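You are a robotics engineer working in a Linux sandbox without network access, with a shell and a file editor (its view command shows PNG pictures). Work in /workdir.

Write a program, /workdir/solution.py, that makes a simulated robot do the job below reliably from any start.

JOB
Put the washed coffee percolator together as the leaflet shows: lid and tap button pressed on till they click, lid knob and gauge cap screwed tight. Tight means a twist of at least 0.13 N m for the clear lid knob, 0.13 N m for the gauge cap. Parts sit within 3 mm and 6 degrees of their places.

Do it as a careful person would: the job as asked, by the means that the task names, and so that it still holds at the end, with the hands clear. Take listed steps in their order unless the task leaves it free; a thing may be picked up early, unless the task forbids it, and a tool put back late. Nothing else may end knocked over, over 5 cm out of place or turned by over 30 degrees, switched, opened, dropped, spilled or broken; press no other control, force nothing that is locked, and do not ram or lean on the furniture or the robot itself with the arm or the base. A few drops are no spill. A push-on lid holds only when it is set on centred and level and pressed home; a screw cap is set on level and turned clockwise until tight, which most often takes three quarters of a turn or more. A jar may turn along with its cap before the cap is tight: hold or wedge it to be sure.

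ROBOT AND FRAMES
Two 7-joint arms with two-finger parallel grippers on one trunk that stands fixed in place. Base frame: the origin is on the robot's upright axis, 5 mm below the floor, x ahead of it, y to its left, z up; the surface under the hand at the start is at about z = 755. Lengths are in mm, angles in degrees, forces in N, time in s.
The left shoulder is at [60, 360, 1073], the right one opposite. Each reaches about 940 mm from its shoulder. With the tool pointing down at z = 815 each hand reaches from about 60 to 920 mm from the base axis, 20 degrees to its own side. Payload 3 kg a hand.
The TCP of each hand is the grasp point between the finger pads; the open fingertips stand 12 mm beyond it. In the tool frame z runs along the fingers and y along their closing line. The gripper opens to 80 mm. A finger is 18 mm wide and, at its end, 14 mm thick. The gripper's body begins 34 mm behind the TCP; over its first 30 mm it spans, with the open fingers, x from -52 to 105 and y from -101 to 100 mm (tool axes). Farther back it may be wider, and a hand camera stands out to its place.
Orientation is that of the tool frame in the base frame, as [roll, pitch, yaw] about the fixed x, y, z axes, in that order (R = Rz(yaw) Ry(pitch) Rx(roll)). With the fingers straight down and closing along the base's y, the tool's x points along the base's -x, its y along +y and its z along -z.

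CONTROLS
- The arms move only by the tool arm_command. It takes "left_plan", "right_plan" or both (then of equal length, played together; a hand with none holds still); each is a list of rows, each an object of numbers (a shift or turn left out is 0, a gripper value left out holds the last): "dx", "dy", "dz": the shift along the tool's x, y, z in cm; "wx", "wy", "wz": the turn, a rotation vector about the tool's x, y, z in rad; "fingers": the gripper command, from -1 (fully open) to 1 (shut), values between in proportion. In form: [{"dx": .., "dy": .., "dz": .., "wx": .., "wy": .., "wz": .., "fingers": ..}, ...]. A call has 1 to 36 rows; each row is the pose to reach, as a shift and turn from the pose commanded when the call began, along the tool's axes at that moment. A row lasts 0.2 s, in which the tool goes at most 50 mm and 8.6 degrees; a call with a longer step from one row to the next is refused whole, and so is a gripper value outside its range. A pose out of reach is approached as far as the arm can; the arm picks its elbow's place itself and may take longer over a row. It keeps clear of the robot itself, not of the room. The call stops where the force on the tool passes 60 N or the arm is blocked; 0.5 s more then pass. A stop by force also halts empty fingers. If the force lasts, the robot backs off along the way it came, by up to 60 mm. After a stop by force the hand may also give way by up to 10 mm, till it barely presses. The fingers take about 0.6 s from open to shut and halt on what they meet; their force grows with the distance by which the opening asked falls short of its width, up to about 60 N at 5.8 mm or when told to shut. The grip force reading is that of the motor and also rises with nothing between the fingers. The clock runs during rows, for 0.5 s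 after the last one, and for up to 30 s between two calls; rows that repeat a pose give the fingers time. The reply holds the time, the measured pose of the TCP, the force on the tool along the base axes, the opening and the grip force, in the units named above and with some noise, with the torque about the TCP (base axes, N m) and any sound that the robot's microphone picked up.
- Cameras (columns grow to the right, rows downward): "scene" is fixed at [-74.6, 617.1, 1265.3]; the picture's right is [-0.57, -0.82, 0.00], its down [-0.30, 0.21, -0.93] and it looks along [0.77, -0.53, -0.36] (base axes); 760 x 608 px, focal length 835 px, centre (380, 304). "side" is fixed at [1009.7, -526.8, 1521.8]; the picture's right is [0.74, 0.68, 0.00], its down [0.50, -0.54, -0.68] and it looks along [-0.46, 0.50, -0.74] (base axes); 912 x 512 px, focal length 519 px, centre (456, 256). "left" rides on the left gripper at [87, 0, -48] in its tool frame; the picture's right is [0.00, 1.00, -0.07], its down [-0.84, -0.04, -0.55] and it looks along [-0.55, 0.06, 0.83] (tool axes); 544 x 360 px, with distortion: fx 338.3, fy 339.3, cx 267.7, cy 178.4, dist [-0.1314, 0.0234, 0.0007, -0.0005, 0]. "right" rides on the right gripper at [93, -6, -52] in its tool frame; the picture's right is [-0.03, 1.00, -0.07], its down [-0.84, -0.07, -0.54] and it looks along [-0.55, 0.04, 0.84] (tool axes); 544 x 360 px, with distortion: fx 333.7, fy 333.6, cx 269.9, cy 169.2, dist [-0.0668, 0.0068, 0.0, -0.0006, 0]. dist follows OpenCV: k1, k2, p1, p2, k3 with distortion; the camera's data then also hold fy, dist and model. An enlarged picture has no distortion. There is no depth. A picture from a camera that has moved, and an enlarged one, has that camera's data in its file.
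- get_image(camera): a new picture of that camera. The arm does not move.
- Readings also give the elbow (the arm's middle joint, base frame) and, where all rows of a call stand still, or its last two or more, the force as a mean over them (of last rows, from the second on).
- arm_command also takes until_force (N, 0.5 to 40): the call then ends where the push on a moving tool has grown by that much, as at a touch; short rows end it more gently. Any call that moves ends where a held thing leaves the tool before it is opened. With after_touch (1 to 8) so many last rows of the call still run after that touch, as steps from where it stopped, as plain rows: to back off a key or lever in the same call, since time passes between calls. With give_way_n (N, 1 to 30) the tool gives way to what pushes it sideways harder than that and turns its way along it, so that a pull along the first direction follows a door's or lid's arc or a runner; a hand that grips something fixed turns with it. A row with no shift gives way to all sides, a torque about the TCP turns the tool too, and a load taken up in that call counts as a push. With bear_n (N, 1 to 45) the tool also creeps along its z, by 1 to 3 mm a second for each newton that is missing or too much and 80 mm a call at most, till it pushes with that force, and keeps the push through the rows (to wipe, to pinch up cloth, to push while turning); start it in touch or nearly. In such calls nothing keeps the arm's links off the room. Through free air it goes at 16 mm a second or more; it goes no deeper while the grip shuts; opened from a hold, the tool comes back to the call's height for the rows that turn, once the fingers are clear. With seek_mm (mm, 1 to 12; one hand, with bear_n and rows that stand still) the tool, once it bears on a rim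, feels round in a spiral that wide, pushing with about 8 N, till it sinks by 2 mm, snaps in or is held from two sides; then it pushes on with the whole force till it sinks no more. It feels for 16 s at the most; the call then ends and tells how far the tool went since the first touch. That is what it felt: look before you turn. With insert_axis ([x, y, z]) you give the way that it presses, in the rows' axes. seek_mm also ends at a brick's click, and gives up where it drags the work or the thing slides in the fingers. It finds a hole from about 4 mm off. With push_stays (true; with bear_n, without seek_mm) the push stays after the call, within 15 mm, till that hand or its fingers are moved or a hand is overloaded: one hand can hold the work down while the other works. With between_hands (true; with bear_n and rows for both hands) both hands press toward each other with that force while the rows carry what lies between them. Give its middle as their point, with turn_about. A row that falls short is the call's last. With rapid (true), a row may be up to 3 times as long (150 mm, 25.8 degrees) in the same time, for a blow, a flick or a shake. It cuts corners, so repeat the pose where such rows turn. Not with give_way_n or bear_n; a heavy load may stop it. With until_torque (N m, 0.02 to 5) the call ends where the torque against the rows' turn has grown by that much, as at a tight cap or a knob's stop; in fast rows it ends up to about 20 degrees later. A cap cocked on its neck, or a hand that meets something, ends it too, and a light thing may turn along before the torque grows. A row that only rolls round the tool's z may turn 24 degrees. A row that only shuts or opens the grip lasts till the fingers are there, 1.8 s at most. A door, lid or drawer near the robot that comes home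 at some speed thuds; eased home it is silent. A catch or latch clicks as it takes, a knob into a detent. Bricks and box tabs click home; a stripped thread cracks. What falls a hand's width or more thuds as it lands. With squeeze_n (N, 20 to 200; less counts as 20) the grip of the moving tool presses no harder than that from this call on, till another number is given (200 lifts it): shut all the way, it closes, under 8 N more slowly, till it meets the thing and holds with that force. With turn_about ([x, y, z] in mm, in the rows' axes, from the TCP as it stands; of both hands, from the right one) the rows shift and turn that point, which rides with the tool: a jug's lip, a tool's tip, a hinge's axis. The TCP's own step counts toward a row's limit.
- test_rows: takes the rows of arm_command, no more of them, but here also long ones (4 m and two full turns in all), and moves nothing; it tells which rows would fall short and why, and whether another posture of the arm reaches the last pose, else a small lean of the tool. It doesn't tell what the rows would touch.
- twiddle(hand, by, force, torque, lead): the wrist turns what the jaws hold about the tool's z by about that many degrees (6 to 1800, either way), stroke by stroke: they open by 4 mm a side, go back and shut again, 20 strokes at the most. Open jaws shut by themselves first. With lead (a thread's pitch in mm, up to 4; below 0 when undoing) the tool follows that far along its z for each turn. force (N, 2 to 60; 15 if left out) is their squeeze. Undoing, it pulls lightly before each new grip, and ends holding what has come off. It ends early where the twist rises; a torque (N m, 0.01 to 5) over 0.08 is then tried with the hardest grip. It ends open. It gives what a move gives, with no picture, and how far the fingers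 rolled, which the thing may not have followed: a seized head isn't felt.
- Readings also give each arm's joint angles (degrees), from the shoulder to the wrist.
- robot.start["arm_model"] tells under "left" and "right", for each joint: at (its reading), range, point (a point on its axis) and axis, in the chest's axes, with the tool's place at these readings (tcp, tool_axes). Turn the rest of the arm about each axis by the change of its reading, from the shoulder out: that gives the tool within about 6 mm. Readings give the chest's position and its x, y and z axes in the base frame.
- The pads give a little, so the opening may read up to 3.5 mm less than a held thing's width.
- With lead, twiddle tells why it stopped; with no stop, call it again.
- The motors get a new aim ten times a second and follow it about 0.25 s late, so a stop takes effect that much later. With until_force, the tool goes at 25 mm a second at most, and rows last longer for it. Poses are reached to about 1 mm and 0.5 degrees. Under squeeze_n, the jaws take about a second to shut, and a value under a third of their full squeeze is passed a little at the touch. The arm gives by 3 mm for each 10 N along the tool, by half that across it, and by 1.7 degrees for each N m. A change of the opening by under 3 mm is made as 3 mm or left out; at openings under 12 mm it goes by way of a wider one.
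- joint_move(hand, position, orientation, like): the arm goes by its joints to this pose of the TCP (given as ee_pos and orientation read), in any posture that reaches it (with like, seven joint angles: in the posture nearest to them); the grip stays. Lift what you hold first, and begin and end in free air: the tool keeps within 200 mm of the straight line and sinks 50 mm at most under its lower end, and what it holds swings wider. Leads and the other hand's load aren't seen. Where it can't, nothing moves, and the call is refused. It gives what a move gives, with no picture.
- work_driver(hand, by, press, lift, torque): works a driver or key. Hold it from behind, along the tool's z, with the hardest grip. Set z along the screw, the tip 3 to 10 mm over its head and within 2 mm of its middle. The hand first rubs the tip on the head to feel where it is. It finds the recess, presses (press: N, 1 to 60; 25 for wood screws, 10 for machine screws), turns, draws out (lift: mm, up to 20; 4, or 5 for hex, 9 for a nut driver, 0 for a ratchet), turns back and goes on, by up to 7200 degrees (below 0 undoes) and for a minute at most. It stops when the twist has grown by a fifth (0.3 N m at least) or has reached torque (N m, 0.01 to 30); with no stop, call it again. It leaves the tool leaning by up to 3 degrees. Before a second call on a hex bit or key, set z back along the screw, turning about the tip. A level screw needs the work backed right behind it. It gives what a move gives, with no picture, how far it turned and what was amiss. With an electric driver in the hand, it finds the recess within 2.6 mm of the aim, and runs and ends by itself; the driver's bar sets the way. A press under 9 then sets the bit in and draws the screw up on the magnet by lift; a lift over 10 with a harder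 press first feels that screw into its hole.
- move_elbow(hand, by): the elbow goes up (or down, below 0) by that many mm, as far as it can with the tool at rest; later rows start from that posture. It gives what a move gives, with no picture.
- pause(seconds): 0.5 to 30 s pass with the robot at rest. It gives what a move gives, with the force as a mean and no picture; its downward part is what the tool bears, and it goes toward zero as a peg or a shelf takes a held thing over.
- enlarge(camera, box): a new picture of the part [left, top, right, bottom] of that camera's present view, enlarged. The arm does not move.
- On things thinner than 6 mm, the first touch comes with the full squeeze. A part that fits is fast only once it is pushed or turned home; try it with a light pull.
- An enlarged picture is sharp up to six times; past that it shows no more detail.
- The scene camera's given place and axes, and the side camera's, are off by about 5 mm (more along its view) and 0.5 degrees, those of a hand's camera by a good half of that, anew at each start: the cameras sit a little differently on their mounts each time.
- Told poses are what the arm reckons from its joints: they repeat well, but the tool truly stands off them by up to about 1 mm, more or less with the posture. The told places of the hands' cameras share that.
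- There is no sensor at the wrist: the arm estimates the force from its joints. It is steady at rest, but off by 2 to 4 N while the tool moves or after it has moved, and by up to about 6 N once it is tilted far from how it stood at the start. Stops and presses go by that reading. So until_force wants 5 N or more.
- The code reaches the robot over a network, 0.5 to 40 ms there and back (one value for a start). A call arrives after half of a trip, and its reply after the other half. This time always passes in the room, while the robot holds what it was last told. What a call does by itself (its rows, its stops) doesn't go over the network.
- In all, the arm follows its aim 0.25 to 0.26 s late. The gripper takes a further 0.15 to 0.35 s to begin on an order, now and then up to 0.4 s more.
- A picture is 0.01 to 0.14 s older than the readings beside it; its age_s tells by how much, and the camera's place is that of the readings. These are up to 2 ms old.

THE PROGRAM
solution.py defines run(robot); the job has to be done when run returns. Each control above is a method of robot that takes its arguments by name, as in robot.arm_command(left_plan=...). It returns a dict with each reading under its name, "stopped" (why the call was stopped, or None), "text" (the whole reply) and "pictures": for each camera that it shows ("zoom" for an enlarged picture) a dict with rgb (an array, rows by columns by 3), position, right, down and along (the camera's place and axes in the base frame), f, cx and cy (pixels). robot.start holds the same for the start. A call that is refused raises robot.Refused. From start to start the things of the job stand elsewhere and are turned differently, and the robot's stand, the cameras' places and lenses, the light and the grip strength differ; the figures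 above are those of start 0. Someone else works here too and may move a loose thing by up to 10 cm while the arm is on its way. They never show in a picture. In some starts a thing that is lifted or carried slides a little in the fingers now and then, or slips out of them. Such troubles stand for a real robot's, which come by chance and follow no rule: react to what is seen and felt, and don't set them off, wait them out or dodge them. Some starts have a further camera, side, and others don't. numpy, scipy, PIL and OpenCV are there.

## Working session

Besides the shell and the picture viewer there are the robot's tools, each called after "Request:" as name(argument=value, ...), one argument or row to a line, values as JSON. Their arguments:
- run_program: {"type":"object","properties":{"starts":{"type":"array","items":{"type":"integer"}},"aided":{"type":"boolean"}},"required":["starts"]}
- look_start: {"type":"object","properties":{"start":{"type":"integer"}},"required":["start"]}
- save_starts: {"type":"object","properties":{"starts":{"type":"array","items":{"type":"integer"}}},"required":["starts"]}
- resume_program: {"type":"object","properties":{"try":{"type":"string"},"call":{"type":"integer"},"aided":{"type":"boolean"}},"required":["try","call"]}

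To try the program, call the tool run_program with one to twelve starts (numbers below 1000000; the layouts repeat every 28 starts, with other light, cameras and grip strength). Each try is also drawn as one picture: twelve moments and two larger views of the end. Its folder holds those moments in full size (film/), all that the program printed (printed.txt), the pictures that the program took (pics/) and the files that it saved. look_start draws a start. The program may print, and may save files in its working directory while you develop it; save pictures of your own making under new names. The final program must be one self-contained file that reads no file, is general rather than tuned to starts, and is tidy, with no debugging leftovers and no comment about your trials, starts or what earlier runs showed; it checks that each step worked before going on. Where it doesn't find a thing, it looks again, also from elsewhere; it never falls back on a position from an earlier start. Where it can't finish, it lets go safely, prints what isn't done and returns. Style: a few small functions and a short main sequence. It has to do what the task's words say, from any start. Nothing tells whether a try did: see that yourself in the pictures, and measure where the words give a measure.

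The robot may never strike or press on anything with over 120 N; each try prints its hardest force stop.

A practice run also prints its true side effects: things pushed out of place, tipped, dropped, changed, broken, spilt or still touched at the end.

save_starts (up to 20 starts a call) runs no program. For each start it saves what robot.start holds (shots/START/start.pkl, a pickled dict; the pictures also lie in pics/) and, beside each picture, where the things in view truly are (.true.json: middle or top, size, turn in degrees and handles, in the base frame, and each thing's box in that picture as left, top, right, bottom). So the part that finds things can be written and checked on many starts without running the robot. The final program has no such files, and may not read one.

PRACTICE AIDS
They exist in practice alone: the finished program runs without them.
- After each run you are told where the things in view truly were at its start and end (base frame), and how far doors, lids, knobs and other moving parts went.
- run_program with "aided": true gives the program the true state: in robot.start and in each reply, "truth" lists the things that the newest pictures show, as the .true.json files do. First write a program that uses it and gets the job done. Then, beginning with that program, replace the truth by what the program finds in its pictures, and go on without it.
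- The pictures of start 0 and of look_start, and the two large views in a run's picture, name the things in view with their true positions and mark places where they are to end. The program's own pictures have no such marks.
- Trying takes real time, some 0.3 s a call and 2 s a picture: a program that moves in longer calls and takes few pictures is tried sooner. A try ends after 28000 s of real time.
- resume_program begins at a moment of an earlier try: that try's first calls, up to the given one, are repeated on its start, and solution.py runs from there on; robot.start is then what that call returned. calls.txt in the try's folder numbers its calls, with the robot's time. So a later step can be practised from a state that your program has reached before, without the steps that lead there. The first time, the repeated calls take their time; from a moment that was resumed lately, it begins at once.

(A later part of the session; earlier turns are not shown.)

```bash
cd /workdir && cat src/f_plan.py src/d_hand.py
```

```text
# ------------------------------------------------------------------ planning

# Opposite corners of boxes in the left tool's frame that cover the gripper, and a finger with the way that it shuts.
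# FOREARM: the middles of balls that cover it, along it and inward from the wrist.
GRIPPER = np.array([[(-22, -101, -100), (22, 101, -34)], [(-31, -55, -100), (31, 55, -37)],
                    [(-52, -20, -86), (0, 20, -40)], [(0, -22, -100), (106, 22, -48)],
                    [(-44, -44, -300), (44, 44, -100)], [(-62, 0, -145), (0, 68, -105)],
                    [(-12, -101, -122), (12, 0, -100)]])
FINGER = np.array([[(-9.5, -6, -4), (9.5, 14, 12)], [(-10, 0, -34), (10, 22, -4)]])
FOREARM = np.array([(0, 0), (0, 70), (-100, 55), (-200, 20)])
SLOPES = np.array([(0, 0, 1), (-.25, 0, 1), (-.6, 0, 1), (0, .3, 1), (0, -.3, 1)])
PLAY, HOVER, CAREFUL = 14, 30, 15

# way: the tool's poses at the work, straight above it, and in free air. A risk under 1 is small.
Plan = namedtuple("Plan", "risk hand way")


def droop(lean):
    """How far below the grasp point the leaning fingertips reach."""
    return 12 * np.cos(np.radians(lean)) + 9.5 * abs(np.sin(np.radians(lean)))


def around(pose, held):
    """Tool poses all round a part's axis, with the part at pose and, in the tool's frame, at held."""
    return [pose @ frame(axes=turn(angle * UP)) @ inv(held) for angle in range(0, 360, 15)]


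def grasps(bench, part, pose, lean, over=1.5):
    """Tool poses for taking a part that stands, lies or is upside down, with the fingertips so far over the ground."""
    shape = part.shape
    if 45 < tilt(pose) < 135:
        points = apply(pose, np.outer([max(shape.height - 14, .6 * shape.height), .6 * shape.height], UP))
        points[:, 2] = (points[:, 2] - 9).clip(apply(pose, shape.cloud)[:, 2].min() + over) + droop(lean)
        return [frame(point, attitude(bearing(pose[:3, 2]) + flip, lean))
                for point in points[:1 if lean else 2] for flip in (0, 180)]
    if tilt(pose) > 90:
        pose = flipped(shape, pose)
    height = max(part.grip * bench.scale, droop(lean) + over)
    return around(pose, inv(frame(height * UP, attitude(180, lean))) @ frame(axes=bench.scale * np.eye(3)))


def strain(hand, pose):
    """How near a tool pose comes to the arm's limits; about 1 at them."""
    yaw, lean, roll = hand.angles(pose)
    wound, crossed = (yaw - hand.easy_yaw(pose)) / 145, min(pose[1, 3] * hand.sign, 0) / 170
    along, stretch = hand.forearm(pose)[1], hand.stretch(pose)
    hinge = np.cross(along, pose[:3, 2])
    bent = norm(hinge) + hinge @ unit(np.cross(UP, along))
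    return (np.exp(np.minimum([(stretch - 10) / 6, -(stretch + 470) / 15, (.5 - bent) / .08], 16)).sum() + crossed ** 2
            + wound ** 10 + .1 * wound ** 2 + (lean / 50) ** 2 + (lean / 72) ** 12 + (roll / 30) ** 2 + hand.failures / 2)


def clearance(hand, tool, lifts, points, opening):
    """For each lift of the tool, the gap between the gripper and the nearest of the points."""
    finger = FINGER + opening / 2 * Y
    boxes = np.float32(np.vstack([GRIPPER * [1, hand.sign, 1], finger, finger * [1, -1, 1]]))
    middles = np.float32((tool[:3, 3] + lifts) @ tool[:3, :3])[:, None] + boxes.mean(1)
    x, y, z = (abs(row - middles[..., k, None]) - np.ptp(boxes, axis=1)[:, k, None] / 2
               for k, row in enumerate(np.float32(tool[:3, :3].T @ points.T)))
    return np.maximum(np.maximum(x, y), z).min((1, 2), initial=99)


def arm_clearance(hand, tool, lifts, points):
    """The least gap between the forearm and the points, over these lifts of the tool."""
    wrist, along = hand.forearm(tool)
    balls = wrist + FOREARM @ [along, hand.sign * unit(np.cross(tool[:3, 2], along))]
    return cdist((balls + lifts[:, None]).reshape(-1, 3), points).min(initial=999) - 57


def danger(*gaps):
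    """The risk of passing things by these gaps."""
    overlaps = np.negative(gaps).clip(None, 20)
    return (np.exp(overlaps / 4) + overlaps.clip(0)).sum()


def plan(bench, hand, tools, opening, load=None, rise=HOVER):
    """The safest of these tool poses, with a way from it straight up by rise and then on into free air.

    load is the shape and pose of a part that is in the fingers on that way.
    """
    shape, pose = load or (None, None)
    points = bench.obstacles(but=shape)
    points = points[norm((points - tools[0][:3, 3])[:, :2], axis=1) < 300]
    summit, best = np.vstack(bench.percolator())[:, 2].max(), Plan(np.inf, hand, [])
    for least, tool in sorted(((strain(hand, tool), tool) for tool in tools), key=first):
        if least >= best.risk:
            break
        belly = tool[2, 3] + (GRIPPER * tool[2, :3]).min(1).sum(1).min()
        lowest = min(belly - 25, tool[2, 3] - 37, apply(pose, shape.cloud)[:, 2].min() if load else np.inf)
        below = danger(belly - bench.pot[2, 3] - 3, *clearance(hand, tool, CENTRE[None], points, opening))
        for slope in SLOPES:
            if least + below + .1 * norm(slope[:2]) >= best.risk:
                continue
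            lifts = rise * UP + np.linspace(0, max(summit + 25 - lowest - rise, 2) * slope, 7)
            way = [tool, shifted(tool, lifts[0]), shifted(tool, lifts[-1])]
            gaps = [clearance(hand, tool, lifts, points, opening).min(),
                    arm_clearance(hand, tool, np.vstack([CENTRE, lifts[:3]]), points)]
            if load:
                x, y, z = (apply(inv(pose), points - lifts[:, None]) - shape.middle).T
                gaps.append(np.maximum(np.hypot(x, y) - shape.radius, abs(z) - shape.height / 2).min())
            risk = max(least, strain(hand, way[2])) + below + danger(*gaps) + .1 * norm(slope[:2])
            best = min(best, Plan(risk, hand, way), key=first)
    return best


def plan_insertion(bench, hand, load):
    """The way down to where a held part rests on the pot, or as far as the gripper has room."""
    part, held, _ = load
    pose, lifts = bench.place(part, part.rest - 3), grid([0], [0], np.arange(max(part.mouth - part.rest - 2, 1)))
    clear = clearance(hand, pose @ inv(held), lifts, apply(bench.place(part, 0), part.mark.cloud), part.width + PLAY)
    short = lifts[np.flatnonzero(clear < (6 if part.mark is RIM else 1)).max(initial=0)]
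    pose = shifted(pose, short)
    rise = bench.place(part, part.mouth + 15)[2, 3] - pose[2, 3]
    return plan(bench, hand, around(pose, held), part.width + PLAY, (part.shape, pose), rise)


def plan_laying(bench, hand, load, spot):
    """The way to lay a part on its side at a spot, turned so that it can be taken from there to be stood up."""
    part, held, taken = load
    lean, options = hand.angles(taken @ inv(held))[1] + 70 * (tilt(taken) > 135), []
    for yaw, taker in product(range(0, 360, 30), bench.hands):
        cloud = apply(frame(axes=attitude(yaw, lean)) @ held, part.shape.cloud)
        tool = frame(spot - [*cloud.mean(0)[:2], cloud[:, 2].min()], attitude(yaw, lean))
        retake = grasps(bench, part, tool @ held, -41)[0]
        options.append((strain(hand, tool) + strain(taker, retake), tool, taker, retake))
    plans = []
    for _, tool, taker, retake in sorted(options, key=first)[:5]:
        down, up = (plan(bench, either, [pose], part.width + PLAY, (part.shape, tool @ held), 20)
                    for either, pose in ((hand, tool), (taker, retake)))
        plans.append(down._replace(risk=down.risk + up.risk))
    return min(plans, key=first)


def plan_setting_down(bench, hand, load, elsewhere=True):
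    """The way down to a free place on a tray."""
    part, held, taken = load
    shares = grid(*[np.linspace(.15, .85, 22)] * 2)
    spots = np.vstack([a + shares @ [b - a, d - a] for a, b, _, d in bench.trays])
    spots[:, 2] = bench.ground(spots)
    room = KDTree(bench.obstacles(but=part.shape)[:, :2]).query(spots[:, :2])[0]
    if elsewhere:
        room = np.minimum(room, part.shape.radius + norm(spots - taken[:3, 3], axis=1) / 3)
    plans = []
    for spot in spots[peaks(room - 50 * ((spots[:, 1] - bench.pot[1, 3]) * hand.sign < 0), spots, 4, 50)]:
        pose = frame(spot, bench.pot[:3, :3])
        plans.append(plan_laying(bench, hand, load, spot) if tilt(taken) > 45 else
                     plan(bench, hand, around(pose, held), part.width + PLAY, (part.shape, pose), 20))
    return min(plans, key=first)


def plan_pick(bench, part, plan_next):
    """The hand and the grasp that are safest both for picking a part and for what follows.

    A small part that stands by a tray's rim may also be taken by its upper half.
    """
    pose, picks, plans = bench.loose[part.shape], [], []
    leans = (0, 3, 8, 16, 23, 29, 35) if tilt(pose) < 45 else (-45, -37, -25, 0, 24) if tilt(pose) < 135 else [-45]
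    styles = [(lean, 1.5) for lean in leans]
    if tilt(pose) < 45 and 18 < part.shape.height < 30:
        styles += [(0, 10.5), (12, 10.5), (23, 10.5)]
    for hand, (lean, over) in product(bench.hands, styles):
        tools = grasps(bench, part, pose, lean, over)
        for group in [tools] if len(tools) > 2 else zip(tools):
            risk, _, way = plan(bench, hand, group, part.width + 9, (part.shape, pose))
            picks.append(Plan(risk + (over > 5), hand, way))
    for risk, hand, way in sorted(picks, key=first):
        if not plans or risk < min(map(first, plans)):
            plans.append(Plan(risk + plan_next(bench, hand, Load(part, inv(way[0]) @ pose, pose)).risk, hand, way))
    return min(plans, key=first)


def plan_slide(bench, part):
    """The way for shut fingers onto a part's top, and the short shift that gives the part most room."""
    pose, others = bench.loose[part.shape], KDTree(bench.obstacles(but=part.shape))
    plans = [plan(bench, hand, grasps(bench, part, pose, lean, part.shape.height + 1), 0, (part.shape, pose))
             for hand, lean in product(bench.hands, (0, 12, 23))]
    shifts = [25 * heading(angle) for angle in range(0, 360, 15)]
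    return min(plans, key=first), max(shifts, key=lambda shift: others.query(pose[:3, 3] + shift)[0])


def plan_handle(bench, hand, turned=0):
    """The way to the pot's handle on the hand's side, leaning as far from the pot as there is room."""
    point = apply(bench.pot, 92 * heading(turned - HANDLE * hand.sign) + 177 * UP)
    tools = [frame(point, attitude(bearing(bench.pot[:3, 3] - point), lean)) for lean in (52, 42, 32)]
    return min((plan(bench, hand, [tool], 74) for tool in tools), key=lambda planned: max(planned.risk, 3))


def pot_shifts(bench, margin=70):
    """The shifts after which the pot stands clear of all else, and by that margin between the trays."""
    others, skin = KDTree(bench.surroundings()), np.vstack(bench.percolator())[::3]
    shifts = [length * heading(angle) for length in range(35, 145, 15) for angle in range(0, 360, 10)]
    return [shift for shift in shifts if bench.inset(bench.pot[:3, 3] + shift) > margin
            and all(others.query(skin + share * shift, distance_upper_bound=11)[0].min() > 10 for share in (1, .6))]

# ------------------------------------------------------------------ hands

# A part in the fingers: its pose in the tool's frame, and the pose that it was taken from.
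Load = namedtuple("Load", "part held taken")


class Hand:
    """One arm with its gripper and camera."""

    def __init__(self, robot, side):
        self.robot, self.side, self.sign = robot, side, 1 if side == "left" else -1
        self.shoulder = robot.start["chest position"] + np.array(robot.start["arm_model"][side]["point"][0])
        self.mount, self.bias, self.way, self.load = np.eye(4), np.zeros(3), [], None
        self.sounds, self.sag, self.failures = [], 0, 0
        self.note(robot.start)
        self.lens = robot.start["pictures"][side]
        self.camera = inv(self.pose) @ camera_pose(self.lens)

    def note(self, reply):
        axes = Rotation.from_euler("xyz", reply[self.side + "_orientation"], degrees=True).as_matrix()
        self.pose = frame(reply[self.side + "_ee_pos"] + self.bias, axes)
        self.at, self.yaw = self.pose[:3, 3], self.angles(self.pose)[0]
        self.width = reply[self.side + "_gripper_width"]
        self.torque = reply[self.side + "_ft_torque"][2]
        self.sounds.append(str(reply.get("heard")))
        self.reply = reply
        return reply

    def angles(self, pose):
        """Yaw, lean and roll of a tool pose, with the yaw in the range that the wrist can roll through."""
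        axes, easy = pose[:3, :3] @ FINGERS_DOWN, self.easy_yaw(pose)
        lean, roll = bearing([norm(axes[2, 1:]), axes[2, 0]]), bearing(axes[2, :0:-1])
        return np.array([easy + wrap(bearing(axes[:, 0]) - easy), lean, roll])

    def easy_yaw(self, pose):
        return bearing(pose[:3, 3] - self.shoulder) - 45 * self.sign

    def stretch(self, pose):
        """By how much a tool pose lies beyond the arm's easy reach."""
        wrist = apply(inv(pose), self.shoulder) + 207 * UP
        return np.hypot(np.hypot(*wrist[:2]) - 88, wrist[2]) - 695

    def forearm(self, pose):
        """The wrist's middle and the forearm's direction at a tool pose, with the elbow up."""
        top, fingers = apply(pose, -207 * UP), pose[:3, 2]
        span = top - self.shoulder
        along = turn((np.degrees(np.arccos(min(norm(span) / 800, 1))) + 7) * unit(np.cross(UP, span))) @ unit(span)
        return top - 88 * unit(along - fingers * (along @ fingers)), along

    def command(self, rows, **options):
        try:
            return self.note(self.robot.arm_command(**{self.side + "_plan": rows}, **options))
        except self.robot.Refused as refusal:
            raise Trouble(refusal) from refusal

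    def rows(self, poses):
        moves = [inv(self.pose) @ pose for pose in poses]
        values = [[*m[:3, 3] / 10, *Rotation.from_matrix(m[:3, :3]).as_rotvec()] for m in moves]
        return [dict(zip(("dx", "dy", "dz", "wx", "wy", "wz"), row)) for row in np.round(values, 5).tolist()]

    def line(self, goals, step):
        """Poses about step mm and a row's turn apart, in lines through the goals that bend to stay within reach."""
        stops, poses = [np.r_[pose[:3, 3], self.angles(pose)] for pose in (self.pose, *goals)], []
        for start, end in zip(stops, stops[1:]):
            length, swing = norm((end - start).reshape(2, 3), axis=1)
            count = int(max(length / step, swing / 7.5, (length + 3 * swing) / 48)) + 1
            poses += [frame(p[:3], attitude(*p[3:])) for p in np.linspace(start, end, count + 1)[1:]]
        limit = max(-10, *map(self.stretch, (self.pose, *goals)))
        return [shifted(pose, max(0, self.stretch(pose) - limit) * unit(self.shoulder - pose[:3, 3])) for pose in poses]

    def move(self, *goals, step=40):
        """Go through the goals and come to rest."""
        poses = self.line(goals, step) + [goals[-1]] * 2
        for row in range(0, len(poses), 36):
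            stopped = self.command(self.rows(poses[row:row + 36]))["stopped"]
            if stopped or norm(poses[:row + 36][-1][:3, 3] - self.at) > 8:
                self.failures += 1
                raise Trouble(stopped or f"the {self.side} hand fell short")

    def unwind(self, goal):
        """Go to a goal by the joints, if the arm is caught at their limits or its shoulder has swung round."""
        angles = Rotation.from_matrix(goal[:3, :3]).as_euler("xyz", degrees=True)
        if "out of reach" in self.reply["text"] or abs(self.reply[self.side + "_joint angles"][2]) > 60:
            with suppress(self.robot.Refused):
                self.note(self.robot.joint_move(hand=self.side, position=goal[:3, 3].tolist(), orientation=angles.tolist(),
                                                like=self.robot.start[self.side + "_joint angles"]))

    def settle(self, goal):
        for _ in range(3):
            if norm(goal[:3, 3] - self.at) > .35:
                self.move(goal, step=20)

    def feel(self, goal):
        """Go slowly to a goal; tells whether a touch ended the move."""
        rows = self.rows(self.line([goal], 3 + norm(goal[:3, 3] - self.at) / 40))
        stopped = self.command(rows, until_force=6)["stopped"]
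        if "blocked" in str(stopped):
            self.failures += 1
            raise Trouble(stopped)
        return bool(stopped)

    def reach(self, goal, name, slack=4):
        """Go slowly down to a goal that should be free, or to within slack of it; a first stop may be noise."""
        touched = self.feel(goal) and (self.feel(goal) or self.at[2] > goal[2, 3] + 1)
        need(self.at[2] < goal[2, 3] + slack, f"something is in the way of the {name}")
        self.settle(shifted(goal, touched * (self.at[2] + 1 - goal[2, 3]) * UP))

    def twist(self, by, step, sink=0, **options):
        """Roll clockwise about the fingers, sinking by so many mm; tells whether a torque ended the move."""
        shares = np.linspace(0, 1, int(abs(by) / step) + 2)[1:]
        rows = [{"wz": float(np.radians(by) * share), "dz": float(sink / 10 * share)} for share in shares]
        return "torque" in str(self.command(rows, **options)["stopped"])

    def bear(self, force, shift=CENTRE, **options):
        """Push straight down, while shifting. The arm gives as it pushes, and then aims lower than it stands."""
        self.sag = 8 + .75 * force
        rows = self.rows([shifted(self.pose, share * shift) for share in np.linspace(-.4, 1, 15).clip(0)])
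        self.command(rows, bear_n=force, insert_axis=(-self.pose[2, :3]).tolist(), **options)

    def leave(self):
        """Go back up the way that the hand came down."""
        if self.sag:
            self.command(self.rows([shifted(self.pose, self.sag * UP)] * 3))
            self.sag = 0
        way, self.way = [pose for pose in self.way[1:] if pose[2, 3] > self.at[2] + 1], []
        if way:
            self.move(shifted(self.pose, min(25, way[0][2, 3] - self.at[2]) * UP), *way, step=30)

    def open(self, width):
        self.command([{"fingers": float(np.clip(1 - width / 40, -1, 1))}] * 2)

    def shut(self, squeeze):
        self.command([{"fingers": 1}] * 2, squeeze_n=squeeze)

    def aimed(self, target, inward, lean, distance, off=(0, 0)):
        """A tool pose within reach whose camera has target at that distance, off its axis by (right, down)."""
        sight = apply(self.camera, distance * unit(np.array([*off, 1])))
        for more in range(0, 45, 3):
            axes = attitude(-self.sign * inward, lean + more / 2)
            pose = frame(target - axes @ sight + 2 * more * unit(self.shoulder - target), axes)
            if self.stretch(pose) < 0:
                break
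        return pose

    def zoom(self, middle, half):
        """A picture of part of the view; its middle and half its size are shares of the whole."""
        middle = np.clip(middle, half, 1 - half)
        box = np.rint([(middle + way * half) * self.lens["rgb"].shape[1::-1] for way in (-1, 1)]).astype(int)
        return View(self.robot.enlarge(camera=self.side, box=box.ravel().tolist())["pictures"]["zoom"], self)

    def mask_fingers(self, *views):
        finger = block((-10, 10), (0, 20), (-34, 12)) + self.width / 2 * Y
        for view, side in product(views, (-1, 1)):
            view.cover(apply(self.pose, finger * [1, side, 1]))

    def look(self, target=None, radius=0):
        """A picture of everything in view, or of the ball round target."""
        if target is None:
            return self.zoom([.5, .5], .5)
        lens, spot = self.lens, apply(inv(self.pose @ self.camera @ self.mount), target)
        size, distance = lens["rgb"].shape[1::-1], max(spot[2], 1)
        ray = np.clip(spot[:2] / distance, -1, 1)
        pixel = [lens["cx"], lens["cy"]] + lens["f"] * ray * (1 + lens.get("dist", [0])[0] * ray @ ray)
        return self.zoom(pixel / size, np.clip(lens["f"] * radius / distance / size[1], 1 / 12, .5))
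```

```bash
cd /workdir && cat src/a_geo.py src/b_shapes.py src/c_vis.py
```

```text
"""Put a coffee percolator together.

Every part is a solid of revolution, so it is found by laying its outline on the edges in the
hand cameras' pictures. Lengths are in mm, for a percolator of nominal size; angles in degrees.
"""
import re
from collections import namedtuple
from contextlib import suppress
from copy import copy
from functools import cached_property, lru_cache, partial
from itertools import product
from operator import itemgetter

import cv2
import numpy as np
from scipy.spatial import Delaunay, KDTree
from scipy.spatial.distance import cdist
from scipy.spatial.transform import Rotation

X, Y, UP = np.eye(3)
FINGERS_DOWN = np.diag([-1., 1, -1])
norm = np.linalg.norm
inv = np.linalg.inv
first = itemgetter(0)


class Trouble(Exception):
    """A step did not work."""


class Stuck(Trouble):
    """A step cannot be done without force."""


def need(condition, otherwise):
    if not condition:
        raise Trouble(otherwise)


# ------------------------------------------------------------------ geometry

def unit(v):
    return v / (norm(v, axis=-1, keepdims=True) + 1e-12)


def turn(vector):
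    return Rotation.from_rotvec(vector, degrees=True).as_matrix()


def heading(angle):
    return turn(angle * UP) @ X


def bearing(v):
    return np.degrees(np.arctan2(v[1], v[0]))


def wrap(angle):
    return (angle + 180) % 360 - 180


def frame(at=(0, 0, 0), axes=np.eye(3)):
    pose = np.eye(4)
    pose[:3, :3], pose[:3, 3] = axes, at
    return pose


def apply(pose, points):
    return points @ pose[:3, :3].T + pose[:3, 3]


def shifted(pose, by):
    return frame(by) @ pose


def grid(*axes):
    return np.stack(np.meshgrid(*axes, indexing="ij"), -1).reshape(-1, len(axes)).astype(float)


def block(*spans):
    """Points that fill a box."""
    return grid(*[np.linspace(low, high, int(high - low) // 6 + 2) for low, high in spans])


def widened(corners, by):
    return corners + by * unit(corners - corners.mean(0))


def within(corners, spots):
    """Which spots lie inside the corners, seen from above."""
    return Delaunay(corners[:, :2]).find_simplex(spots[..., :2]) >= 0


def depth(corners, spot):
    """How far a spot lies inside the corners, seen from above."""
    return cv2.pointPolygonTest(cv2.convexHull(np.float32(corners[:, :2])), spot[:2].tolist(), True)


def between(a, b):
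    """The least turn that brings direction a to direction b."""
    return turn(unit(np.cross(a, b)) * np.degrees(np.arccos(np.clip(unit(a) @ unit(b), -1, 1))))


def tilt(pose):
    return np.degrees(np.arccos(np.clip(unit(pose[:3, 2])[2], -1, 1)))


def flipped(shape, pose):
    """The pose turned end over end."""
    return pose @ frame(2 * shape.middle, turn(180 * X))


def attitude(yaw, lean=0, roll=0):
    """Tool axes: fingers down, swung by lean away from the camera's side, then turned by yaw."""
    return Rotation.from_euler("ZYX", [yaw, -lean, roll], degrees=True).as_matrix() @ FINGERS_DOWN


class Shape:
    """A solid of revolution: its (radius, height) profile, and the corners that show as rings.

    lit marks rings whose inside is brighter (1) or darker (-1) than their outside.
    Above the height clear, the solid hides nothing.
    """

    def __init__(self, profile, rings, lit=None, clear=np.inf):
        self.profile, self.rings, self.lit = np.array(profile, float), rings, lit or {}
        self.radius, self.height = self.profile.max(0)
        self.low = self.profile[:, 1].min()
        self.middle = UP * (self.low + self.height) / 2
        self.solid = np.zeros((int(8 * (self.height - self.low)) + 34, int(8 * self.radius) + 18), np.uint8)
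        cv2.fillPoly(self.solid, [np.int32(8 * (self.profile.clip(0, [np.inf, clear]) - [0, self.low - 2]) + .5)], 1)
        self.solid = cv2.erode(self.solid, np.ones((3, 3)))
        skin = np.vstack([np.linspace(a, b, int(norm(b - a) / 8) + 1, endpoint=False)
                          for a, b in zip(self.profile, self.profile[1:])])
        self.cloud = np.array([(r * np.cos(a), r * np.sin(a), z) for r, z in skin
                               for a in np.linspace(0, 2 * np.pi, int(r) + 8)])

    def inside(self, points):
        row = np.clip(8 * (points[..., 2] - self.low + 2) + .5, 0, self.solid.shape[0] - 1)
        col = np.clip(8 * np.hypot(points[..., 0], points[..., 1]) + .5, 0, self.solid.shape[1] - 1)
        return self.solid[row.astype(int), col.astype(int)] > 0

    def outline(self, eye, step):
        """The edges seen from eye, about step radians apart, as rows of point, tangent and lit."""
        sight = eye - self.middle
        rows = self.edges(round(np.arcsin(unit(sight)[2]) * 30) / 30, 1.1 ** round(np.log(norm(sight)) / np.log(1.1)),
                          step)
        spin = turn(bearing(sight) * UP).T
        return np.hstack([rows[:, :3] @ spin, rows[:, 3:6] @ spin, rows[:, 6:]])

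    @lru_cache(5000)
    def edges(self, elevation, distance, step):
        eye, rows = self.middle + distance * (np.cos(elevation) * X + np.sin(elevation) * UP), []

        def add(r, z, a, tangent, lit=0):
            rows.append(np.column_stack(np.broadcast_arrays(r * np.cos(a), r * np.sin(a), z, *tangent, lit)))

        for i in self.rings:
            r, z = self.profile[i]
            a = np.linspace(0, 2 * np.pi, int(np.clip(6.3 * r / step / distance, 8, 90)), endpoint=False)
            add(r, z, a, (-np.sin(a), np.cos(a), 0), self.lit.get(i, 0))
        for (r0, z0), (r1, z1) in zip(self.profile, self.profile[1:]):
            slope = (r1 - r0) / max(z1 - z0, 1e-6)
            cosine = (r0 + slope * (eye[2] - z0)) / eye[0]
            if z1 > z0 and np.hypot(r1 - r0, z1 - z0) > 2.5 and abs(cosine) < 1:
                n = int(np.clip((z1 - z0) * np.cos(elevation) / step / distance, 1, 40))
                z = z0 + (z1 - z0) * (np.arange(n) + .5) / n
                for a in np.arccos(cosine) * np.array([-1, 1]):
                    add(r0 + slope * (z - z0), z, a, (slope * np.cos(a), slope * np.sin(a), 1))
        rows = np.vstack(rows)
        steps = np.arange(.7, 3 * self.radius, .8)[:, None]
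        return rows[~self.inside(rows[:, None, :3] + unit(eye - rows[:, None, :3]) * steps).any(1)]


# ------------------------------------------------------------------ the percolator

RIM = Shape([(67.9, 208.6), (65.3, 208.6)], [0, 1], {0: 1, 1: -1})
BODY = Shape([(0, 45), (67.9, 45), (67.9, 208.6), (65.3, 208.6), (65.3, 50), (0, 50)], [2])
SOCKET = Shape([(0, 0), (10, 0), (10, 19), (6.3, 19), (6.3, 1), (0, 1)], [1, 2, 3])
GAUGE = Shape([(0, 153.7), (12.5, 153.7), (12.5, 171.3), (9.6, 171.3), (9.6, 178.1), (8.8, 179), (6.5, 177.6),
               (6.5, 155), (0, 155)], [1, 2, 3, 4, 6])
TAP = Shape([(0, 28), (5.5, 28), (11.6, 44), (11.6, 73.7), (6.8, 73.7), (6.8, 82), (5.4, 83.5), (0, 83.5)],
            [1, 3, 4, 5, 6])
STEM = Shape([(0, 0), (17.5, 0), (19.4, 1.4), (19.4, 7.3), (4.9, 15.1), (4.9, 63.7), (9.7, 67.5), (9.7, 69.5),
              (4.9, 69.5), (4.9, 158.8), (2.8, 160.9), (0, 160.9)], [2, 7, 10])
SPRING = Shape([(0, 0), (8.5, 0), (8.5, 18.6), (0, 18.6)], [1, 2])
COLLAR = Shape([(0, 0), (13.5, 0), (13.4, 9.6), (6.5, 9.6), (5.6, 8.6), (5.6, .5), (0, .5)], [1, 2, 3, 4])
BASKET = Shape([(0, 0), (50.5, .5), (50.5, 41.6), (48, 41.6), (48, 2.8), (8.6, 2.8), (8.6, 42), (5.7, 42),
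                (5.7, 3), (0, 3)], [1, 2, 3, 5, 6, 7])
SPREADER = Shape([(0, 0), (52.3, 0), (52.3, 2.8), (10.5, 2.8), (10.5, 17.4), (5.7, 17.4), (5.7, 1), (0, 1)],
                 [1, 2, 3, 4, 5])
LID = Shape([(0, 0), (64.8, 0), (64.8, 7.4), (70.8, 7.4), (70.8, 10.2), (20.1, 11.6), (20.1, 25.3), (14.4, 25.3),
             (14.4, 32.5), (11.6, 33.4), (11.6, 20), (0, 20)], [3, 4, 5, 6, 7, 8, 9])
KNOB = Shape([(0, 0), (17.8, 0), (18.2, 9.3), (15, 9.3), (18.3, 9.3), (18.5, 17.9), (17.6, 21), (15.9, 23.8),
              (12.8, 26.4), (9, 28.2), (0, 29.3)], [1, 2, 3], clear=9.3)
TUBE = Shape([(0, 0), (5.8, 0), (5.8, 131), (4.8, 132), (0, 132)], [1, 2, 3])
CAP = Shape([(0, 0), (13.4, 0), (13.4, 23.3), (13.1, 25.6), (11.7, 27.1), (0, 27.1)], [1, 3, 4])
BUTTON = Shape([(0, 0), (12.6, 0), (12.6, 19.4), (0, 22.3)], [1, 2])
COVER = Shape(LID.profile + [0, 201.4], LID.rings)
FOOT = Shape([*STEM.profile[:5], (0, 15.1)], [2, 3])
GREEN, TINTS = (-.5, 1, -.5), {BUTTON: (5, -5, 0), COLLAR: (5, 0, -5)}

# The pot's frame has its origin on the table and its x axis toward the tap.
CENTRE, AT_GAUGE, AT_TAP, HANDLE = np.zeros(3), 97.4 * heading(42.8), 113 * X, 97.3
POT = [Shape([(76, 0), (76, 50), (68, 50), (68, 208.6), (65, 208.6)], []).cloud,
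       *[block((68, 100), (-28, 28), (171, 182)) @ turn(side * UP) for side in (-HANDLE, HANDLE)],
       np.vstack([TAP.cloud + AT_TAP, block((76, 105), (-9, 9), (45, 65))]),
       np.vstack([GAUGE.cloud + AT_GAUGE, SPRING.cloud + .8 * AT_GAUGE + 152 * UP]),
       np.vstack([BUTTON.cloud + share * AT_GAUGE + 51 * UP for share in (.8, 1)])]
LEAFLET = grid([0], range(-230, 231, 10), range(-16, 330, 8))
LEAFLET[:, 0] = .53 * LEAFLET[:, 2].clip(0)

# grip: the grasp point's height over the part's base, and width: the part's width there. site and mark: where on
# the pot it goes, and what shows that place. mouth, rest and seat: the heights of its base as it meets the pot, when
# it is set on, and when it is home. fastened: whether it is pressed or screwed home. tilts: how it may lie.
Part = namedtuple("Part", "name shape grip width site mark mouth rest seat fastened tilts")
PARTS = [Part("pump stem", STEM, 151, 10, CENTRE, RIM, 209, 45, 45, False, (96, 90, 82, 73)),
         Part("basket spring", SPRING, 16, 17, CENTRE, RIM, 206, 114.5, 114.5, False, (90,)),
         Part("brass collar", COLLAR, 13, 27, CENTRE, RIM, 206, 134, 134, False, (90,)),
         Part("coffee basket", BASKET, 42, 17, CENTRE, RIM, 206, 144, 144, False, (90,)),
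         Part("spreader plate", SPREADER, 17, 21, CENTRE, RIM, 206, 186, 186, False, ()),
         Part("lid", LID, 25, 41, CENTRE, RIM, 209, 202.3, 201, True, ()),
         Part("lid knob", KNOB, 15, 37, CENTRE, COVER, 234, 233.6, 226.7, True, (90, 180)),
         Part("gauge tube", TUBE, 126, 12, AT_GAUGE, GAUGE, 179, 68, 60.5, False, (90, 85)),
         Part("gauge cap", CAP, 23, 27, AT_GAUGE, GAUGE, 193, 177.5, 171.3, True, (90, 180)),
         Part("tap button", BUTTON, 18, 25, AT_TAP, TAP, 84, 75.5, 73.7, True, (90, 180))]

# ------------------------------------------------------------------ seeing

class View:
    """A hand camera's picture with its colour gradients."""

    def __init__(self, picture, hand):
        self.rgb, self.f, self.hand = picture["rgb"], picture["f"], hand
        self.centre, self.size = np.array([picture["cx"], picture["cy"]]) - .5, np.array(self.rgb.shape[1::-1])
        self.given = camera_pose(picture)
        smooth = cv2.GaussianBlur(22 * np.sqrt(np.float32(self.rgb) + 30), (0, 0), 1)
        self.gx, self.gy = (cv2.Sobel(smooth, -1, dx, 1 - dx) / 8 for dx in (1, 0))
        self.noise = max(.25, np.percentile(np.sqrt((self.gx ** 2 + self.gy ** 2).sum(2)), 25))
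        self.open = np.pad(np.ones(self.size[::-1] - 6, np.uint8), 3)

    @property
    def camera(self):
        """The transform from the base frame to the camera's."""
        return inv(shifted(self.given @ self.hand.mount, self.hand.bias))

    def pixels(self, points):
        """Where points, given in the camera's frame, show."""
        return self.centre + self.f * points[..., :2] / np.maximum(points[..., 2:], 1)

    def index(self, pixels):
        return tuple(np.clip(pixels[..., k] + .5, 0, self.size[k] - 1).astype(int) for k in (1, 0))

    def shown(self, points):
        """The share of these points of the base frame that can be seen."""
        return self.open[self.index(self.pixels(apply(self.camera, points)))].mean()

    def cover(self, points):
        """Leave out the part of the picture that a known thing fills."""
        hull = cv2.convexHull(np.int32(self.pixels(apply(self.camera, points)).clip(-9999, 9999)))
        cv2.polylines(cv2.fillConvexPoly(self.open, hull, 0), [hull], True, 0, 7)

    def colours(self, points):
        """The shares of red, green and blue at points of the base frame; zero where they do not show."""
        index = self.index(self.pixels(apply(self.camera, points)))
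        rgb = cv2.blur(self.rgb, (3, 3))[index] + 8.
        return rgb / rgb.sum(-1, keepdims=True) * self.open[index][..., None]

    def outline(self, shape, pose, spacing=5):
        """The edge rows of a shape at pose, in the camera's frame, spacing pixels apart."""
        return shape.outline(inv(pose)[:3, 3], spacing / self.f)

    def trace(self, rows, pose):
        """Pixels and normals of edge rows."""
        pixels = self.pixels(apply(pose, rows[:, :3]))
        along = self.pixels(apply(pose, rows[:, :3] + .1 * rows[:, 3:6])) - pixels
        return pixels, unit(along)[:, ::-1] * [1, -1]

    def strength(self, across, along):
        """How surely, from 0 to 1, there is an edge with these gradients across and along it."""
        aligned = np.clip((across ** 2 - 3 * along ** 2) / (across ** 2 + along ** 2 + 1e-6), 0, 1)
        return aligned * across ** 2 / (across ** 2 + 9 * self.noise ** 2) * np.sqrt(across / (across + 4))

    def edges(self, pixels, normals, lit, reach):
        """Offsets and strengths of the edges met along each normal."""
        steps = np.arange(-reach, reach + .1, .5)
        spots = np.float32(pixels[:, None] + steps[:, None] * normals[:, None])
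        gx, gy = (cv2.remap(g, spots, None, cv2.INTER_CUBIC) for g in (self.gx, self.gy))
        nx, ny = normals.T[:, :, None, None]
        slope = gx * nx + gy * ny
        across, along = norm(slope, axis=2), norm(gx * ny - gy * nx, axis=2)[:, 1:-1]
        before, here, after = across[:, :-2], across[:, 1:-1], across[:, 2:]
        peak = (here > before) & (here >= after) & (slope.sum(2)[:, 1:-1] * lit[:, None] >= 0)
        offset = steps[1:-1] + peak * .25 * (before - after) / np.minimum(before - 2 * here + after, -1e-6)
        return offset, peak * self.strength(here, along)

    @cached_property
    def ridges(self):
        """For 12 normals, how much more each pixel is an edge than its surroundings are."""
        slopes = [norm(self.gx * nx + self.gy * ny, axis=2) for nx, ny, _ in map(heading, range(0, 180, 15))]
        maps = [self.strength(slopes[k], slopes[k - 6]) for k in range(12)]
        return np.float16([cv2.GaussianBlur(m, (0, 0), .8) - cv2.GaussianBlur(m, (0, 0), 12) for m in maps])

    def match(self, rows, pose, shifts):
        """How well edge rows lie on the picture's edges, for each shift of their pose in the base frame."""
        camera = self.camera
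        normals = self.trace(rows, camera @ pose)[1]
        row, col = self.index(self.pixels(apply(camera @ pose, rows[:, :3]) + (shifts @ camera[:3, :3].T)[:, None]))
        ridges = np.float32(self.ridges[np.rint(bearing(normals.T) / 15).astype(int) % 12, row, col])
        return (ridges * self.open[row, col]).mean(1)


def camera_pose(picture):
    return frame(picture["position"], np.column_stack([picture[k] for k in ("right", "down", "along")]))


def sweep(views, shape, pose, shifts):
    """How well a shape shows in each view, for each shift of its pose."""
    scores = np.zeros((len(views), len(shifts)))
    tiles = shifts[:, :2] // 100 @ [1000, 1]
    for tile in np.unique(tiles):
        group = shifts[tiles == tile]
        there = shifted(pose, group.mean(0))
        for view, score in zip(views, scores):
            if view.shown(group + apply(pose, shape.middle)) or view.shown(apply(there, shape.cloud[::9])):
                rows = view.outline(shape, view.camera @ there, 3)
                score[tiles == tile] = view.match(rows[::len(rows) // 90 + 1], there, group - group.mean(0))
    return scores


def peaks(scores, spots, count, apart=15):
    """The indices of the best spots that lie apart from each other."""
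    scores, best = scores.copy(), []
    for _ in range(count):
        best.append(scores.argmax())
        scores[norm(spots - spots[best[-1]], axis=1) < apart] = -9
    return best


def adjust(scene, x, slack):
    """Lay outlines on the pictures' edges, starting up to about slack pixels off.

    scene(x) lists (view, shape, pose in the camera's frame) for the unknowns x, each expected
    within about 1 of zero. Returns x and, for each entry, the share of its outline that is found.
    """
    count = len(x)
    for step, blur in enumerate(np.geomspace(slack, .7, 9)):
        entries = scene(x)
        if step % 4 == 0:
            outlines = [view.outline(shape, pose) for view, shape, pose in entries]
        nudged = [scene(x + dx) for dx in 1e-3 * np.eye(count)]
        terms = []
        for i, ((view, _, pose), rows) in enumerate(zip(entries, outlines)):
            pixels, normals = view.trace(rows, pose)
            offset, strength = view.edges(pixels, normals, rows[:, 6], round(3 * blur) + 2)
            moved = np.array([view.pixels(apply(other[i][2], rows[:, :3])) for other in nudged])
            shown = view.open[view.index(pixels)]
            terms.append((offset, strength * shown[:, None], 1e3 * ((moved - pixels) * normals).sum(2).T,
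                          shown, np.full(len(rows), i)))
        offset, strength, rate, shown, entry = map(np.concatenate, zip(*terms))
        dx = np.zeros(count)
        for _ in range(6):
            pull = strength * np.exp(-.5 * ((offset - (rate @ dx)[:, None]) / blur) ** 2)
            total = pull.sum(1)
            found = total / (total + .15)
            weighted = rate.T * found / (4 * blur ** 2)
            aim = (pull * offset).sum(1) / (total + 1e-9)
            dx = np.linalg.solve(weighted @ rate + np.eye(count), weighted @ aim - x)
        x = x + dx
    return x, np.bincount(entry, found) / np.maximum(np.bincount(entry, shown), 10)


def fit(views, shape, pose, freedom, about=None):
    """Find a shape near a pose. freedom: the likely shifts and turns, in the frame about."""
    about = frame(apply(pose, shape.middle)) if about is None else about
    basis = np.diag(np.pad(freedom, (0, 6 - len(freedom))))[np.flatnonzero(freedom)]
    cameras, local = [view.camera for view in views], inv(about) @ pose

    def placed(x):
        move = x @ basis
        return about @ frame(move[:3], turn(move[3:])) @ local

    trials = grid(*[np.linspace(-3, 3, 2 * min(int(4 * f), 12) + 1) * f * (f >= .25) for f in freedom[:3]])
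    starts = trials @ np.linalg.pinv(basis)[:3]
    scores = sweep(views, shape, pose, trials @ about[:3, :3].T).mean(0) * (1 - .03 * (starts ** 2).sum(1))
    x, found = adjust(lambda x: [(v, shape, c @ placed(x)) for v, c in zip(views, cameras)], starts[scores.argmax()], 4)
    return placed(x), found


def fit_resting(views, shape, pose, spread, ground):
    """Find a part near a pose: resting on the ground, unless it shows clearly better otherwise."""
    seen, found = fit(views, shape, pose, [spread, spread, 2.5, 4, 4, 4])
    lying = 45 < tilt(pose) < 135
    if not lying:
        pose = frame(pose[:3, 3], between(pose[:3, 2], pose[:3, 2] * UP) @ pose[:3, :3])
    pose = shifted(pose, (ground - apply(pose, shape.cloud)[:, 2].min()) * UP)
    resting, shown = fit(views, shape, pose, [spread, spread, .2 if lying else .5, lying, lying, 4 * lying])
    return (resting, shown) if shown.mean() > .82 * found.mean() else (seen, found)
```

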